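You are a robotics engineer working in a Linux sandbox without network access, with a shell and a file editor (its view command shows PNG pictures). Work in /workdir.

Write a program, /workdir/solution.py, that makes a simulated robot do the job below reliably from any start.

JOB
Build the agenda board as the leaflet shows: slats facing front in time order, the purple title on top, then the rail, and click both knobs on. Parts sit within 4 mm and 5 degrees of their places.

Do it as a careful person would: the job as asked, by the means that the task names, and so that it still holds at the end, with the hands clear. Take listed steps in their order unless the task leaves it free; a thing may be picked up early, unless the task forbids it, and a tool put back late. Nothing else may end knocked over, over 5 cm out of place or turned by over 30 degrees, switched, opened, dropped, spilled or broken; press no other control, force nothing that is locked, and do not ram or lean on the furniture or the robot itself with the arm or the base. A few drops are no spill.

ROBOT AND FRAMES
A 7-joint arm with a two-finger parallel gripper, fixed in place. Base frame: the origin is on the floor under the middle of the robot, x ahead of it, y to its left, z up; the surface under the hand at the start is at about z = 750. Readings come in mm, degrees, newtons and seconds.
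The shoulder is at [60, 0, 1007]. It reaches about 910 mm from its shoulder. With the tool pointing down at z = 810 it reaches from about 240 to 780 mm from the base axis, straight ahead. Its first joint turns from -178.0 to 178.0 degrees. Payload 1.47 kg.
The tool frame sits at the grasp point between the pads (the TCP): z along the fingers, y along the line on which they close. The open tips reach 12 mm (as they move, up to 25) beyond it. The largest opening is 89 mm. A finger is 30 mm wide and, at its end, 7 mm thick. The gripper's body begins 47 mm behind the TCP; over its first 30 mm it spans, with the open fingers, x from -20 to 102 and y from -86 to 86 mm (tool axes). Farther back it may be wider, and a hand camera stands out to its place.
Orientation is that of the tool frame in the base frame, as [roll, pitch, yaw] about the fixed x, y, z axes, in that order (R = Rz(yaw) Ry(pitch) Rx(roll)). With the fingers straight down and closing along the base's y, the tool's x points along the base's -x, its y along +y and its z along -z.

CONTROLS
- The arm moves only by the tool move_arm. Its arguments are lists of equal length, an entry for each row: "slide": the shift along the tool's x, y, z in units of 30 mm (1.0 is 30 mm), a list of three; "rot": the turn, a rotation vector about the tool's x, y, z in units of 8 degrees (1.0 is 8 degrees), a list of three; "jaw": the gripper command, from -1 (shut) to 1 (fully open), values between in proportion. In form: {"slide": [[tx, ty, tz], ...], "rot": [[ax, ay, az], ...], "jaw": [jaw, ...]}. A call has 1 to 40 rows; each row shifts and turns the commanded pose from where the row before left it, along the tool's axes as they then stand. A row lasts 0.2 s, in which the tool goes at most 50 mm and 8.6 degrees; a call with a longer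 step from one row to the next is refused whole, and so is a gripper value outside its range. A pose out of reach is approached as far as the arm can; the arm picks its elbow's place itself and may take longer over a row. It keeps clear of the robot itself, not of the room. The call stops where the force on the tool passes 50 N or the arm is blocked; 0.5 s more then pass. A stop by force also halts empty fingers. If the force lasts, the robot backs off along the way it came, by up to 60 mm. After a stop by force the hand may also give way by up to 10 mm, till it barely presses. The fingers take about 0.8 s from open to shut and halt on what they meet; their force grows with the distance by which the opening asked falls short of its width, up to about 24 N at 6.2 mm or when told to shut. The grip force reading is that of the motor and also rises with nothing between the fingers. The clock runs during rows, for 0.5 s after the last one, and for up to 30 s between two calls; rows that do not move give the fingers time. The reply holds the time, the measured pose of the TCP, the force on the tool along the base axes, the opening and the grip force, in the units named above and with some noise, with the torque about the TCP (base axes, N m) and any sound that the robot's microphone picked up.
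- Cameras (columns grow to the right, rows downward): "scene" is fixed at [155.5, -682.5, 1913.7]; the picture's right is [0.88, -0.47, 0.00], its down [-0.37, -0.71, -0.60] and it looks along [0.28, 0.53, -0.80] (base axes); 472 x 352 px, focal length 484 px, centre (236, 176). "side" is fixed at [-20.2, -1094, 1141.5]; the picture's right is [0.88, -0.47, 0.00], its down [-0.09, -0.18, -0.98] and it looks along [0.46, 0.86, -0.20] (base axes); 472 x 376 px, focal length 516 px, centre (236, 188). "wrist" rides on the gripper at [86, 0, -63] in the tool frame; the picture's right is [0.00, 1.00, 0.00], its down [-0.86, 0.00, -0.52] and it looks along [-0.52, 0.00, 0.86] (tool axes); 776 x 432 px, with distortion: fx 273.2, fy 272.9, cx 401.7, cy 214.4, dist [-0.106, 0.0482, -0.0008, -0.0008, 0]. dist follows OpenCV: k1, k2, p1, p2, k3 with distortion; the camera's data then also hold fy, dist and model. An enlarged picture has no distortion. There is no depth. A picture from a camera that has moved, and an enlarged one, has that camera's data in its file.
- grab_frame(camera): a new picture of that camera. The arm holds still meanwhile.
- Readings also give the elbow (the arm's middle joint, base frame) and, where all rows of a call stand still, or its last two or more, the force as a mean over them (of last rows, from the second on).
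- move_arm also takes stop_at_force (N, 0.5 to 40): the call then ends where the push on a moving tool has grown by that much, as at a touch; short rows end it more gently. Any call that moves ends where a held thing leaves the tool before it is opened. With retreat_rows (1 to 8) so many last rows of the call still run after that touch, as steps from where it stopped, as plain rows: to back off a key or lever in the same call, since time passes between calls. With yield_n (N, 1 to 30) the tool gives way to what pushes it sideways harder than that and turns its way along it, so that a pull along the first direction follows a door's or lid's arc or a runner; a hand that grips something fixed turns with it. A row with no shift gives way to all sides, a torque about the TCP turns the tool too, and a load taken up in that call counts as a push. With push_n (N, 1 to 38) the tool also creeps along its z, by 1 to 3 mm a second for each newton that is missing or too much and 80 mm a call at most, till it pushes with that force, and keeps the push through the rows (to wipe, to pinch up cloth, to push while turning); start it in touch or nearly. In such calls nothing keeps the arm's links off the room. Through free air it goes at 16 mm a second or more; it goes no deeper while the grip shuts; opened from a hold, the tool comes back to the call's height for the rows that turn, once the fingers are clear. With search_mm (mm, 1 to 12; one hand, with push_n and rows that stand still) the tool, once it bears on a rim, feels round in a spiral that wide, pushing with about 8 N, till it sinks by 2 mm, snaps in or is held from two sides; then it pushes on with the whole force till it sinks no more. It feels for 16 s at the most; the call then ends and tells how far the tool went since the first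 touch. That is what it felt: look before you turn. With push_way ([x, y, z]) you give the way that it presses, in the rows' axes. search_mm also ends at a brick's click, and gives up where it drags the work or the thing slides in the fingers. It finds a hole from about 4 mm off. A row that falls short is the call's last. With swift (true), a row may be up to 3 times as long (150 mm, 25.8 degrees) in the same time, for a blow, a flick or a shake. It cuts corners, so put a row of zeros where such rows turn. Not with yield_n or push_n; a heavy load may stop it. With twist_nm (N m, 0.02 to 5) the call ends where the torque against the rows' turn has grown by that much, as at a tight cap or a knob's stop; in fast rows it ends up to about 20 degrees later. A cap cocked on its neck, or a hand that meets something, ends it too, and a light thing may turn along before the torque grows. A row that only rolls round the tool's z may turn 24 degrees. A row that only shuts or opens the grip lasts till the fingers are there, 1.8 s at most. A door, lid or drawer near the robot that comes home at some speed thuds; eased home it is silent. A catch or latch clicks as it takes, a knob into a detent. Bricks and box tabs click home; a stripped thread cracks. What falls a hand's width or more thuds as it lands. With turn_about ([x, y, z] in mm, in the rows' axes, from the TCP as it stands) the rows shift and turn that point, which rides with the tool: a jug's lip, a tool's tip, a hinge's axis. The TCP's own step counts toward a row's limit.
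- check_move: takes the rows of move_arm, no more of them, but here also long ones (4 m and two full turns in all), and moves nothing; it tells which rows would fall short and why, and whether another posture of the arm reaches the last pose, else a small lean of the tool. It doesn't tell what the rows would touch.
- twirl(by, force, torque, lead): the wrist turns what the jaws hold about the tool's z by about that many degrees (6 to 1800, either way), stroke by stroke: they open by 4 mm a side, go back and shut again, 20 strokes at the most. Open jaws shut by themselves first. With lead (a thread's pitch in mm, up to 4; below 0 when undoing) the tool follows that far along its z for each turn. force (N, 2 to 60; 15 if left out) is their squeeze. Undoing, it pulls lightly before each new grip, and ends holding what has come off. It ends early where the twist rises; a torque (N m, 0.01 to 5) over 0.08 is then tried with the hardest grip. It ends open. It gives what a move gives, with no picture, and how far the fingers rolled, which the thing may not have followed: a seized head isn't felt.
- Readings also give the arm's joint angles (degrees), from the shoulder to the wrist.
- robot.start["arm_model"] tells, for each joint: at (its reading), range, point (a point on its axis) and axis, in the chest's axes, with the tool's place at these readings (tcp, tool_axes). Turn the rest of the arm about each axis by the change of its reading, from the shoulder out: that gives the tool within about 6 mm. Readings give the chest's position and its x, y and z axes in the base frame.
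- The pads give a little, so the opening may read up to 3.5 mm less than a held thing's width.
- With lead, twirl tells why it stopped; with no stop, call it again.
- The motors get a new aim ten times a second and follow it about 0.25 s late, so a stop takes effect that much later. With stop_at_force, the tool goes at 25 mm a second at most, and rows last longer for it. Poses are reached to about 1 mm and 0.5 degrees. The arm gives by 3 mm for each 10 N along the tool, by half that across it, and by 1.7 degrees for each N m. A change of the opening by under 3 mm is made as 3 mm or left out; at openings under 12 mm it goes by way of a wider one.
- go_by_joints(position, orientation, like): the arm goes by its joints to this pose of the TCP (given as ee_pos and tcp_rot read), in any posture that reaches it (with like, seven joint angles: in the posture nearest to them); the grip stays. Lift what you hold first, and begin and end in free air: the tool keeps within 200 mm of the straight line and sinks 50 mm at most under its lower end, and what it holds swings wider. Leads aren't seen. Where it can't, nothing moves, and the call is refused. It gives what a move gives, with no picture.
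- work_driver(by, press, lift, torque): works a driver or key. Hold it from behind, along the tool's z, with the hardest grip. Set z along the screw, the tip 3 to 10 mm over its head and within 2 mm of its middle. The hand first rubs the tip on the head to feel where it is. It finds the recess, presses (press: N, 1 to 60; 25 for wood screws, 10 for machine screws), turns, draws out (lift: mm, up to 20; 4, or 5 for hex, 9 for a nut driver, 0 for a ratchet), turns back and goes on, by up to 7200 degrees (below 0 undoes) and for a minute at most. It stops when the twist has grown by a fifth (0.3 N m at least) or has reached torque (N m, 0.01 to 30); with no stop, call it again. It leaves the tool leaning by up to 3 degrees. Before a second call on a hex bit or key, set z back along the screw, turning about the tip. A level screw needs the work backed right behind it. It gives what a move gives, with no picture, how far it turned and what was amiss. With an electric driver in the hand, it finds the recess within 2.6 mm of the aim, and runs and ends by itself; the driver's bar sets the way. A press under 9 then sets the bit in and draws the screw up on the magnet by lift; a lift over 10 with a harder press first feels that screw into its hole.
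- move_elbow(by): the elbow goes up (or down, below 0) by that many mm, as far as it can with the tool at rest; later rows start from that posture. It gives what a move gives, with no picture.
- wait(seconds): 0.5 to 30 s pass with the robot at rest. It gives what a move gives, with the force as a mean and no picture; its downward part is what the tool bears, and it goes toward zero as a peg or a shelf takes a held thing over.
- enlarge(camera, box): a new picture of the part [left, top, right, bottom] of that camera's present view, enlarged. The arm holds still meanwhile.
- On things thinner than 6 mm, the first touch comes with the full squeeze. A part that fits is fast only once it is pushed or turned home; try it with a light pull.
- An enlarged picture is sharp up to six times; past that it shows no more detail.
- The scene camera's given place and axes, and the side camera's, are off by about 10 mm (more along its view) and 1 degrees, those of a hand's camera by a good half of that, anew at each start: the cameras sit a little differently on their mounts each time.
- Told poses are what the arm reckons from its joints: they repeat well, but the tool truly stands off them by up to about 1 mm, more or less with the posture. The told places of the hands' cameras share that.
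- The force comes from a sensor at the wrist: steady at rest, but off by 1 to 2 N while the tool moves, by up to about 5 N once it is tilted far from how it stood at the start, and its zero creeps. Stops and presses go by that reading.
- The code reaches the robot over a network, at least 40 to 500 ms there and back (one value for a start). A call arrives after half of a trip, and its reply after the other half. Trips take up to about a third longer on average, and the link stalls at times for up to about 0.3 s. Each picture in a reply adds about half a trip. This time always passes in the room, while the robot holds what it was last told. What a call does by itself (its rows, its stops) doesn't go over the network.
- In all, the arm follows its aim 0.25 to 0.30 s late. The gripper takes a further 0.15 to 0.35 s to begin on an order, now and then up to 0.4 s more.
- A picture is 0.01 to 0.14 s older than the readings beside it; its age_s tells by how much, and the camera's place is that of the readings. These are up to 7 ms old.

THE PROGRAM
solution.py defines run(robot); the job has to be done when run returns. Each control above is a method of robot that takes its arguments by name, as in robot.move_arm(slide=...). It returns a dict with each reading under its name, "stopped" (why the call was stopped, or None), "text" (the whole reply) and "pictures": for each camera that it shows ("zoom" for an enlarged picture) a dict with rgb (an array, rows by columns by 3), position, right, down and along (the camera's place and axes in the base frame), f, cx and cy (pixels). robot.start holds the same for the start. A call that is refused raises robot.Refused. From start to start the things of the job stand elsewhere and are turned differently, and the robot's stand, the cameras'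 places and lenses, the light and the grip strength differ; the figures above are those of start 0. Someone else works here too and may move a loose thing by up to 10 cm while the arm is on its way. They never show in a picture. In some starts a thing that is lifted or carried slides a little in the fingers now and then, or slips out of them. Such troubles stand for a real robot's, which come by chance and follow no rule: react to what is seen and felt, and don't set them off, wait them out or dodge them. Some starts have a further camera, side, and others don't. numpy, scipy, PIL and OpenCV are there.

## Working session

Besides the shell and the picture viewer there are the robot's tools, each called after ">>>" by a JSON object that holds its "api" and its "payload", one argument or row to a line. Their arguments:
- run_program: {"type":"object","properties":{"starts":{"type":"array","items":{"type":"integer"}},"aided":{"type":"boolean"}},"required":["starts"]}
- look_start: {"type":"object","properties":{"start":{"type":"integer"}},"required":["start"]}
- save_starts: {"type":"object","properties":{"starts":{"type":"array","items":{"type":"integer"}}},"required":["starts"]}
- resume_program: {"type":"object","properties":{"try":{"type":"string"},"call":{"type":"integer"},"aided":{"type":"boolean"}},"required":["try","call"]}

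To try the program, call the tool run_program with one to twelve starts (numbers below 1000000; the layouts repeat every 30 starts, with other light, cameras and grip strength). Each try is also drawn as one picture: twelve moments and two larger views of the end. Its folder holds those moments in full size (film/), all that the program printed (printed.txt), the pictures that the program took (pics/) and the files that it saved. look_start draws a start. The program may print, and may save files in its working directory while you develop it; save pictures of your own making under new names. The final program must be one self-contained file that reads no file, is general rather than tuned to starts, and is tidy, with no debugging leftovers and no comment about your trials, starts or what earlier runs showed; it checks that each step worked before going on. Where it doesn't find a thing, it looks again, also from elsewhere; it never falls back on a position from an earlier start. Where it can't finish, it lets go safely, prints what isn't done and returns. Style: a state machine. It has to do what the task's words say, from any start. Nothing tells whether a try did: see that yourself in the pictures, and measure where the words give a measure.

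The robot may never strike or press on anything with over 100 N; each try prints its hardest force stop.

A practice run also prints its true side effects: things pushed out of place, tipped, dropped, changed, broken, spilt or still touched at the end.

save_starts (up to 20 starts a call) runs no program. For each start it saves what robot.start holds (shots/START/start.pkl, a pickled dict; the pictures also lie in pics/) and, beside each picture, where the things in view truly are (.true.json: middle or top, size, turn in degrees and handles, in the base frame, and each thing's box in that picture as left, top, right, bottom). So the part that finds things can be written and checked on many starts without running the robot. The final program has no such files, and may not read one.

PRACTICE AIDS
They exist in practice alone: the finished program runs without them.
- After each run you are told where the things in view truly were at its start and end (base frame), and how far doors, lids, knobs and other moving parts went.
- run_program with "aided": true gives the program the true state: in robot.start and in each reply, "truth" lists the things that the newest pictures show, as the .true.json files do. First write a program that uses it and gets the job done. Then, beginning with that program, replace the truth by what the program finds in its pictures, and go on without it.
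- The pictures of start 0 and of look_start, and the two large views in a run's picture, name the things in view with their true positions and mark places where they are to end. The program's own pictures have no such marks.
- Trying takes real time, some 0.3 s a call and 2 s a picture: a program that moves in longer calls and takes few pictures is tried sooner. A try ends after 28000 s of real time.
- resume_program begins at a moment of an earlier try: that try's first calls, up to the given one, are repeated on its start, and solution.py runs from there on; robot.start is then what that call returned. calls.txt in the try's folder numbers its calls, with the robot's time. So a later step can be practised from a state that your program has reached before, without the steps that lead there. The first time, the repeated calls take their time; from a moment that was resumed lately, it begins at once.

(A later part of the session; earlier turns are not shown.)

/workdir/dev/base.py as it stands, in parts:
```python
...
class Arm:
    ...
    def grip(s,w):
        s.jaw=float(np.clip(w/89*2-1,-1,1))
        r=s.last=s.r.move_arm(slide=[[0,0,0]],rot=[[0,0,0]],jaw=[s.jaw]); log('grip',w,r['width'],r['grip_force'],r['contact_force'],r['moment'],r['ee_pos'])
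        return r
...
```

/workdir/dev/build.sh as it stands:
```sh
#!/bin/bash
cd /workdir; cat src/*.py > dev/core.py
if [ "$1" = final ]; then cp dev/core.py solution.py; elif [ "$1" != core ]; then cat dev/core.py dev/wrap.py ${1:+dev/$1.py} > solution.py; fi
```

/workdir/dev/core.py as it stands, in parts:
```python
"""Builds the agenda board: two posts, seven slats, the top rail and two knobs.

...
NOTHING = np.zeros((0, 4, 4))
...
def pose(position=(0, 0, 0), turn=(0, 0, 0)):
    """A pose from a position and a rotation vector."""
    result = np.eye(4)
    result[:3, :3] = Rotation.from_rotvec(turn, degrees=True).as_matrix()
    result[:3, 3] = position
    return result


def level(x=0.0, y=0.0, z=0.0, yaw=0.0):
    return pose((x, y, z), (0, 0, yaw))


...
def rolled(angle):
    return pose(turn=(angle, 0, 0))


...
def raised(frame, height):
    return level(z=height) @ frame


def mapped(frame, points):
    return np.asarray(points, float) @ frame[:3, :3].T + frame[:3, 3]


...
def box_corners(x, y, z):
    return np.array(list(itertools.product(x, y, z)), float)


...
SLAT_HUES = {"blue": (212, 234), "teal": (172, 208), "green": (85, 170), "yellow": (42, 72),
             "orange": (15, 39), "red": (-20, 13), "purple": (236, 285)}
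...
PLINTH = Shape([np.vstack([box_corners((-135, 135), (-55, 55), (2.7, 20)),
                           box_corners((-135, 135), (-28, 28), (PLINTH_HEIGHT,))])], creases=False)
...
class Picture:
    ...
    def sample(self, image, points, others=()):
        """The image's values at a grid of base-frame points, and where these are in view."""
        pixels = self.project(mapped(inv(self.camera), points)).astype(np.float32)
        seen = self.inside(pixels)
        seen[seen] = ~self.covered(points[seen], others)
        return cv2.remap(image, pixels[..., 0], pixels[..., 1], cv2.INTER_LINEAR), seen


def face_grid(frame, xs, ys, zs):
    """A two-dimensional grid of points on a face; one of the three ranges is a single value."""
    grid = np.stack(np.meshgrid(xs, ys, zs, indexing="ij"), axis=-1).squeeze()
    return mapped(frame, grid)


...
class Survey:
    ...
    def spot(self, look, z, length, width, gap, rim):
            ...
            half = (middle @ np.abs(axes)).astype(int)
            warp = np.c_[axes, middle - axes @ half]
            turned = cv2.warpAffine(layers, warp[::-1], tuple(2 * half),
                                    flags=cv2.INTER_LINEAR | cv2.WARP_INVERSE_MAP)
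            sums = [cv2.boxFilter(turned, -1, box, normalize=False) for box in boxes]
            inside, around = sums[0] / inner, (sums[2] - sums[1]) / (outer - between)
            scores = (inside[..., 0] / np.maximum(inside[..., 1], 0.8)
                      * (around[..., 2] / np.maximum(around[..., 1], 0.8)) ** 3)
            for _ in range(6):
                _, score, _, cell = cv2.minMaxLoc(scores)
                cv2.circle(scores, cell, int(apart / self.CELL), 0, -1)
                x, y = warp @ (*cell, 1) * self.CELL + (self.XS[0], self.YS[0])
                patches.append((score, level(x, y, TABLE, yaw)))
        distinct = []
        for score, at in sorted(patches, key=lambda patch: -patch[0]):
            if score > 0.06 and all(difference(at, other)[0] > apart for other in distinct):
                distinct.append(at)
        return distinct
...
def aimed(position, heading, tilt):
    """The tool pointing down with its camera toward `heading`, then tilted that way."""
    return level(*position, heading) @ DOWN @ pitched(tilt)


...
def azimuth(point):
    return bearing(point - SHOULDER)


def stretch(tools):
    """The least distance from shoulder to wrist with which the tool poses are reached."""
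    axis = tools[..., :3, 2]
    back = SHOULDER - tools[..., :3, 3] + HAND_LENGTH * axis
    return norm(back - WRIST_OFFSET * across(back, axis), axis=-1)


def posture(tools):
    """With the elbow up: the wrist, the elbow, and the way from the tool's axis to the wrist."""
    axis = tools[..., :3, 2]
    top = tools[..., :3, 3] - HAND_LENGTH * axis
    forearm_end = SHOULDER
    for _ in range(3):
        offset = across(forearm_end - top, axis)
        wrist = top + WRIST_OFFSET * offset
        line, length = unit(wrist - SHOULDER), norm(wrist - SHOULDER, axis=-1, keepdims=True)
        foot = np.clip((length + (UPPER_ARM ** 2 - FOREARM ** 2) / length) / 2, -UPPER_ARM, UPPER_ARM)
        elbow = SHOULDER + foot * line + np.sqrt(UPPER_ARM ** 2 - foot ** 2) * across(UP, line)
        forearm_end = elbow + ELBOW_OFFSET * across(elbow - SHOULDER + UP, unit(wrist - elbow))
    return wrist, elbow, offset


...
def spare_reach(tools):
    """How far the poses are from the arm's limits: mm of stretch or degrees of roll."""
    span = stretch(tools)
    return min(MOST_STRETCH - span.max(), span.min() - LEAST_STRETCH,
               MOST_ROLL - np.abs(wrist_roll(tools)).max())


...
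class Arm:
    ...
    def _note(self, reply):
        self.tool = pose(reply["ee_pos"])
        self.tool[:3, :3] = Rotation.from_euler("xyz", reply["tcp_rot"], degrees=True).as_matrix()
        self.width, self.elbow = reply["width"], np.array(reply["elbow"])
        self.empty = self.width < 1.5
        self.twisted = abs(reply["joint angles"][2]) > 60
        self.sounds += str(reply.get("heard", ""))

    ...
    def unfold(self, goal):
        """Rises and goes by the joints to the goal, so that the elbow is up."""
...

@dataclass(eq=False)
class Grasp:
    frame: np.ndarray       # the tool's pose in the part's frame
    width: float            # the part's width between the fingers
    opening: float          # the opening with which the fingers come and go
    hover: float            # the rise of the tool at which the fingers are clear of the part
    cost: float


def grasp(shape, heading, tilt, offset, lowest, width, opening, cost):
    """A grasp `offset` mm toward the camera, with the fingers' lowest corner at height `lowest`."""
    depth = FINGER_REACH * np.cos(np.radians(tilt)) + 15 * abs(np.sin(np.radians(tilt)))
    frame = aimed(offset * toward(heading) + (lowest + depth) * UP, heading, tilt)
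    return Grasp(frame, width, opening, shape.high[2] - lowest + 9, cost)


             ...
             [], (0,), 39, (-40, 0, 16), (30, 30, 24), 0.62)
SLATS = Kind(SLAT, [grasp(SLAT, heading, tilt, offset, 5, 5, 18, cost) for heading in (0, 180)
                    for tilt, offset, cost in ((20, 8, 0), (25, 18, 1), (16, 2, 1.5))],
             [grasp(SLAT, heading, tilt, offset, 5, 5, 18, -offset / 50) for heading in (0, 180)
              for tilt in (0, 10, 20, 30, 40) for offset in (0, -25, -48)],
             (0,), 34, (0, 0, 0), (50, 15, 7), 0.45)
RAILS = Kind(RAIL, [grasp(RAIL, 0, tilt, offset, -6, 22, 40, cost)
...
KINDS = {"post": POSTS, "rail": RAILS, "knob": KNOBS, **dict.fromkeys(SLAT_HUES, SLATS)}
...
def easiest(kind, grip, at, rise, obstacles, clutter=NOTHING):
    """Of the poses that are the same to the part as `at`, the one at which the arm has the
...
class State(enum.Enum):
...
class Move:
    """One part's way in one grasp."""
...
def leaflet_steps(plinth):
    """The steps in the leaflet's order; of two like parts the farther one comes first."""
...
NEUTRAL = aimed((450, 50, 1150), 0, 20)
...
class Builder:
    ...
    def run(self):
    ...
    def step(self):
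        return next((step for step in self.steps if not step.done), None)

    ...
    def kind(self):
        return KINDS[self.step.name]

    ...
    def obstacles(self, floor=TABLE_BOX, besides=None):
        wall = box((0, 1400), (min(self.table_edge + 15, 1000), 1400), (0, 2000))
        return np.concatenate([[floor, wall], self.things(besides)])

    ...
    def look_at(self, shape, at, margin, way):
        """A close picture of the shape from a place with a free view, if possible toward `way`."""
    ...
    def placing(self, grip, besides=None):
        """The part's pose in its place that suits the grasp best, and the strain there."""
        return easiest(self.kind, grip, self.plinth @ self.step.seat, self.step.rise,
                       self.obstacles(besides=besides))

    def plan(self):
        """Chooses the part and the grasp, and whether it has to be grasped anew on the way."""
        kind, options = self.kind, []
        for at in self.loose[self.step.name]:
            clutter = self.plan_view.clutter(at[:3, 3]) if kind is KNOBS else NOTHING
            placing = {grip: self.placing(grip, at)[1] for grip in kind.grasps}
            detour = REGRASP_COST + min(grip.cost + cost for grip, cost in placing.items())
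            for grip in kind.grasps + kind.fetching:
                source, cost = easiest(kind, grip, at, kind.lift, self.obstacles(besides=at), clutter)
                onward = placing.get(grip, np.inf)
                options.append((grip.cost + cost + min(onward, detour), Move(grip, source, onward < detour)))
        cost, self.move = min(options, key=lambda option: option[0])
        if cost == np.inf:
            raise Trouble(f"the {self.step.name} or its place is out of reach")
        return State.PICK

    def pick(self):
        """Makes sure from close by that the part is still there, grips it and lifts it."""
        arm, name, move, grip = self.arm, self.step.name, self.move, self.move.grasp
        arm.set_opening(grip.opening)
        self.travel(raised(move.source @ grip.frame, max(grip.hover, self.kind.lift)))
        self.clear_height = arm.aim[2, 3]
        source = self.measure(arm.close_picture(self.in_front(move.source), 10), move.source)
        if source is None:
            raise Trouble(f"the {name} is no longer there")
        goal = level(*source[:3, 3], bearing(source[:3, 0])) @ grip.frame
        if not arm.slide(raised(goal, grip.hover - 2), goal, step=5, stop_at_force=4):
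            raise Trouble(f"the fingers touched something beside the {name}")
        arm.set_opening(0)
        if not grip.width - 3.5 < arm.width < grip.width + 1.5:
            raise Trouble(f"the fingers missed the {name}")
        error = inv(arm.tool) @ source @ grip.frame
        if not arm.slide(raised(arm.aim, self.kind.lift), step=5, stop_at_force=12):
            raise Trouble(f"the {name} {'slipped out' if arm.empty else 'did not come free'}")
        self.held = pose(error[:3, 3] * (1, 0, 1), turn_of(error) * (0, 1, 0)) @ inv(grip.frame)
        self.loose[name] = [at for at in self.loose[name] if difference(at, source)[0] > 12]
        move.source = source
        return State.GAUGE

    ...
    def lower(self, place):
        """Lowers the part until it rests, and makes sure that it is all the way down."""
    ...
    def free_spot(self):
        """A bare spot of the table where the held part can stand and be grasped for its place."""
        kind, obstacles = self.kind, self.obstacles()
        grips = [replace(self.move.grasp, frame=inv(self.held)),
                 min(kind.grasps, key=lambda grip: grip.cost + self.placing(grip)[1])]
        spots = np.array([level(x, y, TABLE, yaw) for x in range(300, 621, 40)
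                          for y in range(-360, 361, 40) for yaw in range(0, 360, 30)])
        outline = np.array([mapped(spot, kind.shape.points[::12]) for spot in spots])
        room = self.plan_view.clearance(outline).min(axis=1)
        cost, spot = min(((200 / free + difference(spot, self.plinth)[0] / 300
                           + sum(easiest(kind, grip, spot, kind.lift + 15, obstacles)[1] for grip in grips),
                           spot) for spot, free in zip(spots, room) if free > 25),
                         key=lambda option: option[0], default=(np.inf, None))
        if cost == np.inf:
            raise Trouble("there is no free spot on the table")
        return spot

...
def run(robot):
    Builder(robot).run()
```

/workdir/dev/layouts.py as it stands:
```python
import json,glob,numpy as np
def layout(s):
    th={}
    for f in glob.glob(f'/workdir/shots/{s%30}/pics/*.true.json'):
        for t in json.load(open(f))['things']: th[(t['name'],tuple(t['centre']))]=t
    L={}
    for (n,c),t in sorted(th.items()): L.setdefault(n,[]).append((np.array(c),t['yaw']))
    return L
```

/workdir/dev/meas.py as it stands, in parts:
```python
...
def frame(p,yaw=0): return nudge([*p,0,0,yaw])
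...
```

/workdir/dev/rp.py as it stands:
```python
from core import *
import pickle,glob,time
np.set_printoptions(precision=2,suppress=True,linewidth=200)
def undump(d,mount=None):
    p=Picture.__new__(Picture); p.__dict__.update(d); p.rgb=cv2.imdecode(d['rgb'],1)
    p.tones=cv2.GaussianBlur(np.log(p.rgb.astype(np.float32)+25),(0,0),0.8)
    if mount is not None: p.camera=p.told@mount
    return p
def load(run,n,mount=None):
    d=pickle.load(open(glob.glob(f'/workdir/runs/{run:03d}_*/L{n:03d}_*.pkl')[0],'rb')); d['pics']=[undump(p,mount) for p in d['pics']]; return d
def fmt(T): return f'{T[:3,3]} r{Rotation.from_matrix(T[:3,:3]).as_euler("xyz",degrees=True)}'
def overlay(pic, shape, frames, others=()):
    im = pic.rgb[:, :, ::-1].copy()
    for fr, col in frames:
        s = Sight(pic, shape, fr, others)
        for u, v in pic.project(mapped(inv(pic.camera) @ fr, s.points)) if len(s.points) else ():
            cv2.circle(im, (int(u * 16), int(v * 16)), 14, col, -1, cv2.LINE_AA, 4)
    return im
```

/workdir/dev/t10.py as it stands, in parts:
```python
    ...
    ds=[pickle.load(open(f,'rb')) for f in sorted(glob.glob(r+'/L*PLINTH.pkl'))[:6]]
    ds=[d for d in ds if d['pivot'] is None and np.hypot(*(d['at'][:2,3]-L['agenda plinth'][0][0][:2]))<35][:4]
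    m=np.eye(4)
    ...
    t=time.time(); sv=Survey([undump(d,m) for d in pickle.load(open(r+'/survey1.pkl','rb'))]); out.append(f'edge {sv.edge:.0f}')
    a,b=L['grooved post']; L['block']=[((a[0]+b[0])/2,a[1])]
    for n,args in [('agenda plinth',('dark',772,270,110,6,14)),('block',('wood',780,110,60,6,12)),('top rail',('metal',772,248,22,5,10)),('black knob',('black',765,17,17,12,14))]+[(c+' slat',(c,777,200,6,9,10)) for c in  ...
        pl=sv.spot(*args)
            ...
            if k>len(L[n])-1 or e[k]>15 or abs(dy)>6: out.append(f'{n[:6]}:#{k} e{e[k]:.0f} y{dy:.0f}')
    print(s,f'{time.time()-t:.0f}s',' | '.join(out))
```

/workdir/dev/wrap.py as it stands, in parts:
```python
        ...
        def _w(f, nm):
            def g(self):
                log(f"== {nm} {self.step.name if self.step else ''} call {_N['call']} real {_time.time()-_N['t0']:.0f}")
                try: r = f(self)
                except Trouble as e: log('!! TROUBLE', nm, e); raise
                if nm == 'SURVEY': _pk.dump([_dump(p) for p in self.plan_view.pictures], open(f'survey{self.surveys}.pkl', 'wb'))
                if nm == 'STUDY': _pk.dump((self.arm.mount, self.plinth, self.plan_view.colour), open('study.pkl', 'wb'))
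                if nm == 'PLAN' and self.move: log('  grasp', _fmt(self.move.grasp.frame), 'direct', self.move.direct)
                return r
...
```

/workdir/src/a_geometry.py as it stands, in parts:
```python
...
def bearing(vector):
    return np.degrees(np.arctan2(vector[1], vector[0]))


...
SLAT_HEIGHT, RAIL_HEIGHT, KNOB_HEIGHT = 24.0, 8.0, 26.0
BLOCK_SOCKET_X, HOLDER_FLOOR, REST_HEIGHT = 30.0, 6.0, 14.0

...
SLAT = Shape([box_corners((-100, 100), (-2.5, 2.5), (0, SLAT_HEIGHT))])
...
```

```bash
cd /workdir/dev; cat > t11.py <<'E'
# dry run of the state machine with a fake robot and true poses
from core import *
import core, pickle, sys, time
from layouts import layout
np.set_printoptions(precision=0,suppress=True,linewidth=200)
class Fake:
    class Refused(Exception): pass
    def __init__(s,n):
        s.start=pickle.load(open(f'/workdir/shots/{n}/start.pkl','rb')); s.T=aimed(s.start['ee_pos'],180,0); s.w=89; s.worst=99; s.rows=0
        s.T[:3,:3]=Rotation.from_euler('xyz',s.start['tcp_rot'],degrees=True).as_matrix()
    def rep(s): return {'ee_pos':s.T[:3,3],'tcp_rot':Rotation.from_matrix(s.T[:3,:3]).as_euler('xyz',degrees=True),'width':s.w,'elbow':posture(s.T)[1],'joint angles':[0]*7,'stopped':None,'heard':'snap'}
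    def move_arm(s,slide,rot,jaw,**k):
        for a,b in zip(slide,rot):
            assert norm(a)*30<=50 and norm(b)*8<=8.6
            s.T=s.T@pose(np.array(a)*30,np.array(b)*8); s.rows+=1
            sp=spare_reach(s.T[None])
            if sp<s.worst: s.worst=sp; s.where=(s.b.state,s.b.step and s.b.step.name,s.T[:3,3].round(),round(float(stretch(s.T))))
        s.w=(jaw[-1]+1)/2*89
        if s.w<1: s.w=s.b.move.grasp.width
        return s.rep()
    def go_by_joints(s,position,orientation,like):
        s.T=pose(position); s.T[:3,:3]=Rotation.from_euler('xyz',orientation,degrees=True).as_matrix(); return s.rep()
class PV:
    def __init__(s,pts): s.pts=pts
    def clutter(s,near): return NOTHING
    def clearance(s,p):
        from scipy.spatial import cKDTree
        return cKDTree(s.pts).query(p[...,:2])[0]-5
class B(Builder):
    def survey(s):
        L=s.L; P=lambda n,z:[level(c[0],c[1],z,y) for c,y in L[n]]
        s.plinth=P('agenda plinth',750)[0]; s.plinth_seen=True; s.steps=leaflet_steps(s.plinth)
        s.leads={'post':P('grooved post',756),'rail':P('top rail',764),'knob':P('black knob',750),**{c:P(c+' slat',756) for c in SLAT_HUES}}
        pts=np.vstack([mapped(a,KINDS[n].shape.points) for n,v in s.leads.items() for a in v]+[mapped(s.plinth,PLINTH.points)]+[mapped(a,box_corners((-30,0,30),(-30,0,30),(0,))) for a in s.leads['post']])
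        s.plan_view=PV(pts[:,:2]); s.table_edge=max(485,pts[:,1].max()+40)
        s.arm.close_picture=lambda *a:None; s.arm.unfold(NEUTRAL); return State.FIND
    def measure(s,p,g,*a): return g
    def examine(s,lead): s.look_at(s.kind.shape,lead,35,azimuth(lead[:3,3])+180); return lead
    def measure_held(s,*a): pass
    def align(s): return s.move.place
    def plan(s):
        r=super().plan(); m=s.move; g=m.grasp
        t=np.array([raised(m.source,h)@g.frame for h in (0,s.kind.lift)])
        if not m.direct or spare_reach(t)<6: s.notes.append(f"{s.step.name}{'' if m.direct else '*'}(t{np.degrees(np.arccos(-g.frame[2,2])):.0f} o{norm(g.frame[:2,3]):.0f} sp{spare_reach(t):.0f})")
        return r
    def free_spot(s):
        t=time.time(); r=super().free_spot(); s.notes.append(f'@{r[:2,3]}'); return r
for st in State:
    if st is not State.DONE:
        def w(f,n):
            def g(s): s.state=n; return f(s)
            return g
        setattr(B,st.name.lower(),w(getattr(B,st.name.lower()),st.name))
core.print=lambda *a:b.notes.append('!'+a[0]) if 'built' not in a[0] else None
for n in map(int,sys.argv[1:]) if sys.argv[1:] else range(30):
    t=time.time(); r=Fake(n); b=B(r); r.b=b; b.L=layout(n); b.notes=[]; b.state=''; b.run()
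    print(n,f'{time.time()-t:.0f}s',*dict.fromkeys(b.notes),f'worst {r.worst:.0f} {r.where}' if r.worst<-2 else '',flush=True)
E
(OMP_NUM_THREADS=1 timeout 560 python3 t11.py $(seq 0 14) > ../tmp/o1 2>&1 &) ; OMP_NUM_THREADS=1 timeout 560 python3 t11.py $(seq 15 29) > ../tmp/o2 2>&1; sleep 5; cat ../tmp/o1 ../tmp/o2 | cut -c1-330
```

```text
0 3s 
1 1s !PLAN: the teal or its place is out of reach !Not done: teal, green, yellow, orange, red, purple, rail, knob, knob 
2 2s worst -14 ('SURVEY', 'post', array([ 528.,   21., 1150.]), 553)
3 2s 
4 3s 
5 4s teal*(t40 o0 sp15) @[300. 360.] 
6 2s worst -3 ('SURVEY', 'post', array([ 386.,   81., 1116.]), 441)
7 2s worst -5 ('SURVEY', 'post', array([ 422.,  -74., 1117.]), 462)
8 13s blue(t16 o2 sp2) teal*(t40 o0 sp66) @[300. 360.] yellow*(t20 o0 sp85) @[ 300. -200.] red*(t30 o0 sp80) worst -18 ('FIND', 'red', array([ 253., -161., 1013.]), 172)
9 3s 
10 9s teal*(t20 o0 sp47) @[ 300. -200.] red*(t20 o0 sp78) worst -17 ('FIND', 'teal', array([ 244., -152., 1015.]), 173)
11 2s teal(t25 o18 sp6) 
12 2s worst -7 ('SURVEY', 'post', array([ 510.,  -77., 1040.]), 472)
13 3s worst -2 ('SURVEY', 'post', array([ 452., -102., 1046.]), 435)
14 4s 
15 3s 
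16 5s teal*(t20 o0 sp72) @[300. 280.] worst -7 ('FIND', 'teal', array([ 229.,  198., 1023.]), 183)
17 1s !PLAN: the teal or its place is out of reach !Not done: teal, green, yellow, orange, red, purple, rail, knob, knob 
18 14s blue(t20 o8 sp4) teal*(t20 o0 sp29) @[300. 280.] yellow*(t20 o0 sp86) red*(t20 o8 sp53) worst -17 ('SURVEY', 'post', array([ 366.,    3., 1112.]), 421)
19 3s 
20 14s teal*(t20 o0 sp44) @[ 300. -200.] yellow*(t20 o8 sp94) red*(t30 o0 sp77) @[340.  40.] worst -30 ('FIND', 'red', array([ 293.,   34., 1002.]), 160)
21 3s worst -11 ('SURVEY', 'post', array([ 390.,   33., 1076.]), 406)
22 3s 
23 4s worst -3 ('SURVEY', 'post', array([ 404.,  -86., 1063.]), 411)
24 4s worst -6 ('CHECK', 'orange', array([ 356.,   80., 1031.]), 184)
25 5s teal*(t40 o0 sp19) @[ 620. -360.] 
26 3s 
27 2s worst -14 ('SURVEY', 'post', array([ 420.,  -20., 1070.]), 421)
28 1s !PLAN: the teal or its place is out of reach !Not done: teal, green, yellow, orange, red, purple, rail, knob, knob worst -12 ('SURVEY', 'post', array([ 502.,   36., 1022.]), 451)
29 4s 
```

```bash
cd /workdir/dev; cat > t3.py <<'E'
from core import *
from layouts import layout
np.set_printoptions(precision=0,suppress=True,linewidth=200)
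for s in (1,17,28,5,25,8,10,16,18,20,11):
    L=layout(s); out=[]
    for n in ('teal','red','yellow'):
        c,y=L[n+' slat'][0]; A=level(c[0],c[1],756,y)
        f=lambda gs,lean:max(spare_reach(np.array([raised(A@rolled(lean),h)@g.frame for h in (0,34)])) for g in gs)
        out.append(f"{n} fetch {f(SLATS.fetching,0):.0f} "+' '.join(f'[{f(SLATS.grasps[:3],l):.0f},{f(SLATS.grasps[3:],l):.0f}]' for l in (0,4,8)))
    print(s,' | '.join(out))
E
python3 t3.py; python3 - <<'E'
from rp import *
f=sorted(glob.glob('../runs/013_start7/L*_SLAT.pkl'))
for x in f[-5:-3]: print(x)
d=pickle.load(open(glob.glob('../runs/013_start7/L038*.pkl')[0],'rb')); p=undump(d['pics'][0])
ims=[p.sample(p.rgb,face_grid(d['at'],np.arange(-110,110,.25),np.arange(-20,230,.25),[z]))[0] for z in (9,)]
cv2.imwrite('../tmp/a.png',np.vstack(ims)[:,:,::-1])
E
```

```text
1 teal fetch -7 [-27,-7] [-8,11] [11,29] | red fetch 27 [6,26] [25,45] [43,63] | yellow fetch 60 [39,60] [48,64] [44,61]
17 teal fetch -69 [-75,-69] [-56,-50] [-37,-32] | red fetch -35 [-41,-35] [-22,-16] [-3,3] | yellow fetch -1 [-7,-2] [12,18] [30,36]
28 teal fetch -1 [-18,-0] [1,18] [20,36] | red fetch 33 [15,33] [34,52] [48,61] | yellow fetch 66 [47,65] [49,62] [45,59]
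5 teal fetch 30 [-88,-10] [-72,5] [-56,20] | red fetch 59 [-60,20] [-44,36] [-29,50] | yellow fetch 71 [-33,51] [-18,66] [-2,79]
25 teal fetch 34 [-85,-7] [-69,9] [-53,24] | red fetch 60 [-57,24] [-41,39] [-25,54] | yellow fetch 74 [-30,54] [-14,70] [1,81]
8 teal fetch 76 [-67,31] [-53,45] [-39,58] | red fetch 85 [-43,59] [-29,72] [-15,85] | yellow fetch 93 [-20,85] [-7,93] [6,101]
10 teal fetch 70 [-31,48] [-14,64] [1,76] | red fetch 81 [-3,79] [13,86] [26,89] | yellow fetch 94 [23,89] [27,89] [22,89]
16 teal fetch 81 [-8,73] [8,84] [24,89] | red fetch 94 [19,89] [27,89] [23,89] | yellow fetch 104 [28,89] [24,89] [20,89]
18 teal fetch 69 [-61,30] [-46,44] [-31,58] | red fetch 82 [-36,58] [-21,73] [-7,84] | yellow fetch 89 [-12,86] [3,92] [17,99]
20 teal fetch 76 [-51,45] [-36,59] [-21,72] | red fetch 88 [-26,73] [-12,87] [2,94] | yellow fetch 102 [-3,94] [11,100] [17,102]
11 teal fetch 44 [-70,6] [-53,21] [-37,37] | red fetch 68 [-42,37] [-26,52] [-10,67] | yellow fetch 80 [-15,67] [1,79] [17,90]
../runs/013_start7/L047_SLAT.pkl
../runs/013_start7/L048_SLAT.pkl
```

View /workdir/tmp/a.png

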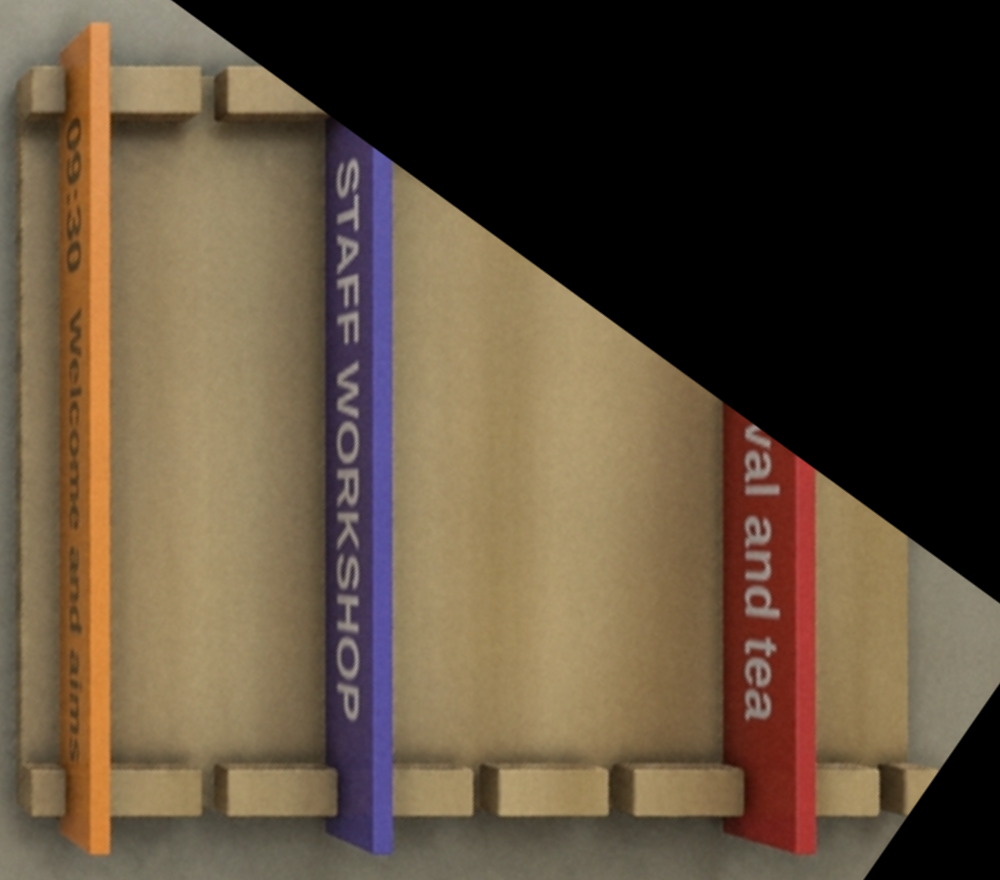

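```bash
cd /workdir; cat > dev/ed.py <<'E'
def sub(f,a,b,n=1):
    f='/workdir/'+(f if '/' in f else 'src/'+{'a':'a_geometry','b':'b_vision','c':'c_survey','d':'d_motion','e':'e_arm','f':'f_grasps','g':'g_builder'}[f]+'.py')
    s=open(f).read(); assert a in s,(f,a); open(f,'w').write(s.replace(a,b) if n==0 else s.replace(a,b,n))
E
cd dev; python3 - <<'E'
from ed import sub
sub('f','''    cost: float


def grasp(''','''    cost: float
    lean: float = 0.0       # the angle by which the closing fingers tip the part in its holder

    def tipped(self, at):
        """The pose that the part at `at` takes when the fingers have closed on it."""
        return at @ pose((0, 0, SLOT_DEPTH), (self.lean, 0, 0)) @ level(z=-SLOT_DEPTH)


def grasp(''')
sub('f','''@dataclass(eq=False)
class Kind:''','''def slat_grasps(styles):
    """Grasps from either end. A slat has play in its slot, so a far one can be taken leaning."""
    return [replace(grasp(SLAT, heading, tilt, offset, 5 + abs(lean) / 5, 5, 18 + abs(lean) / 4,
                          cost + (lean / 6) ** 2), lean=lean)
            for heading in (0, 180) for tilt, offset, cost in styles
            for lean in (0, 4, -4, 8, -8, 12, -12, 16, -16, 19, -19)]


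@dataclass(eq=False)
class Kind:''')
sub('f','''SLATS = Kind(SLAT, [grasp(SLAT, heading, tilt, offset, 5, 5, 18, cost) for heading in (0, 180)
                    for tilt, offset, cost in ((20, 8, 0), (25, 18, 1), (16, 2, 1.5))],
             [grasp(SLAT, heading, tilt, offset, 5, 5, 18, -offset / 50) for heading in (0, 180)
              for tilt in (0, 10, 20, 30, 40) for offset in (0, -25, -48)],
''','''SLATS = Kind(SLAT, slat_grasps([(20, 8, 0), (25, 18, 1), (16, 2, 1.5)]),
             slat_grasps([(8, 0, 0.5), (30, 0, 0.3), (40, 0, 0.8), (30, -40, 1.2)]),
''')
sub('a','BLOCK_SOCKET_X, HOLDER_FLOOR, REST_HEIGHT = 30.0, 6.0, 14.0','BLOCK_SOCKET_X, HOLDER_FLOOR, SLOT_DEPTH, REST_HEIGHT = 30.0, 6.0, 9.0, 14.0')
sub('g','''                source, cost = easiest(kind, grip, at, kind.lift, self.obstacles(besides=at), clutter)
                onward = placing.get(grip, np.inf)
                options.append((grip.cost + cost + min(onward, detour), Move(grip, source, onward < detour)))
''','''                source, cost = easiest(kind, grip, grip.tipped(at), kind.lift, obstacles, clutter)
                onward = placing.get(grip, np.inf)
                move = Move(grip, source @ inv(grip.tipped(np.eye(4))), onward < detour)
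                options.append((grip.cost + cost + min(onward, detour), move))
''')
sub('g','''            clutter = self.plan_view''','''            obstacles = self.obstacles(besides=at)
            clutter = self.plan_view''')
sub('g','raised(move.source @ grip.frame, max','raised(grip.tipped(move.source) @ grip.frame, max')
sub('g',"goal = level(*source[:3, 3], bearing(source[:3, 0])) @ grip.frame","goal = grip.tipped(level(*source[:3, 3], bearing(source[:3, 0]))) @ grip.frame")
sub('g',"error = inv(arm.tool) @ source @ grip.frame","error = inv(arm.tool) @ grip.tipped(source) @ grip.frame")
sub('g','range(300, 621, 40)','range(380, 621, 40)')
sub('d','''    for _ in range(3):
        span = stretch''','''    for _ in range(6):
        span = stretch''')
sub('dev/t11.py',"raised(m.source,h)@g.frame","raised(g.tipped(m.source),h)@g.frame")
sub('dev/t11.py',"if not m.direct or spare_reach(t)<6","if not m.direct or spare_reach(t)<6 or g.lean>4")
sub('dev/t11.py'," sp{spare"," l{g.lean} sp{spare")
sub('dev/t11.py',"if sp<s.worst:","if sp<s.worst and s.b.state!='SURVEY':")
sub('dev/wrap.py',"'direct', self.move.direct)","'lean', self.move.grasp.lean, 'direct', self.move.direct)")
E
./build.sh; (OMP_NUM_THREADS=1 timeout 560 python3 t11.py $(seq 0 14) > ../tmp/o1 2>&1 &) ; OMP_NUM_THREADS=1 timeout 560 python3 t11.py $(seq 15 29) > ../tmp/o2 2>&1; sleep 8; cat ../tmp/o1 ../tmp/o2 | awk 'NF>2' | cut -c1-330
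```

```text
5 3s teal(t20 o8 l8 sp16) 
8 10s teal*(t30 o0 l0 sp51) @[ 540. -360.] yellow*(t20 o8 l0 sp80) red*(t20 o8 l0 sp53) 
10 4s teal*(t20 o8 l0 sp44) @[ 380. -120.] worst -6 ('FIND', 'teal', array([ 306.,  -92., 1023.]), 184)
16 4s teal(t20 o8 l8 sp16) 
17 3s teal(t20 o8 l16 sp1) red(t20 o8 l12 sp18) 
18 6s teal*(t20 o8 l0 sp25) @[ 580. -360.] yellow(t20 o8 l8 sp7) red*(t20 o8 l0 sp53) 
20 6s teal*(t20 o8 l0 sp40) @[380.  40.] yellow(t20 o8 l8 sp15) red*(t20 o8 l0 sp68) worst -9 ('FIND', 'red', array([ 303.,   30., 1025.]), 181)
25 3s teal(t20 o8 l8 sp20) 
```

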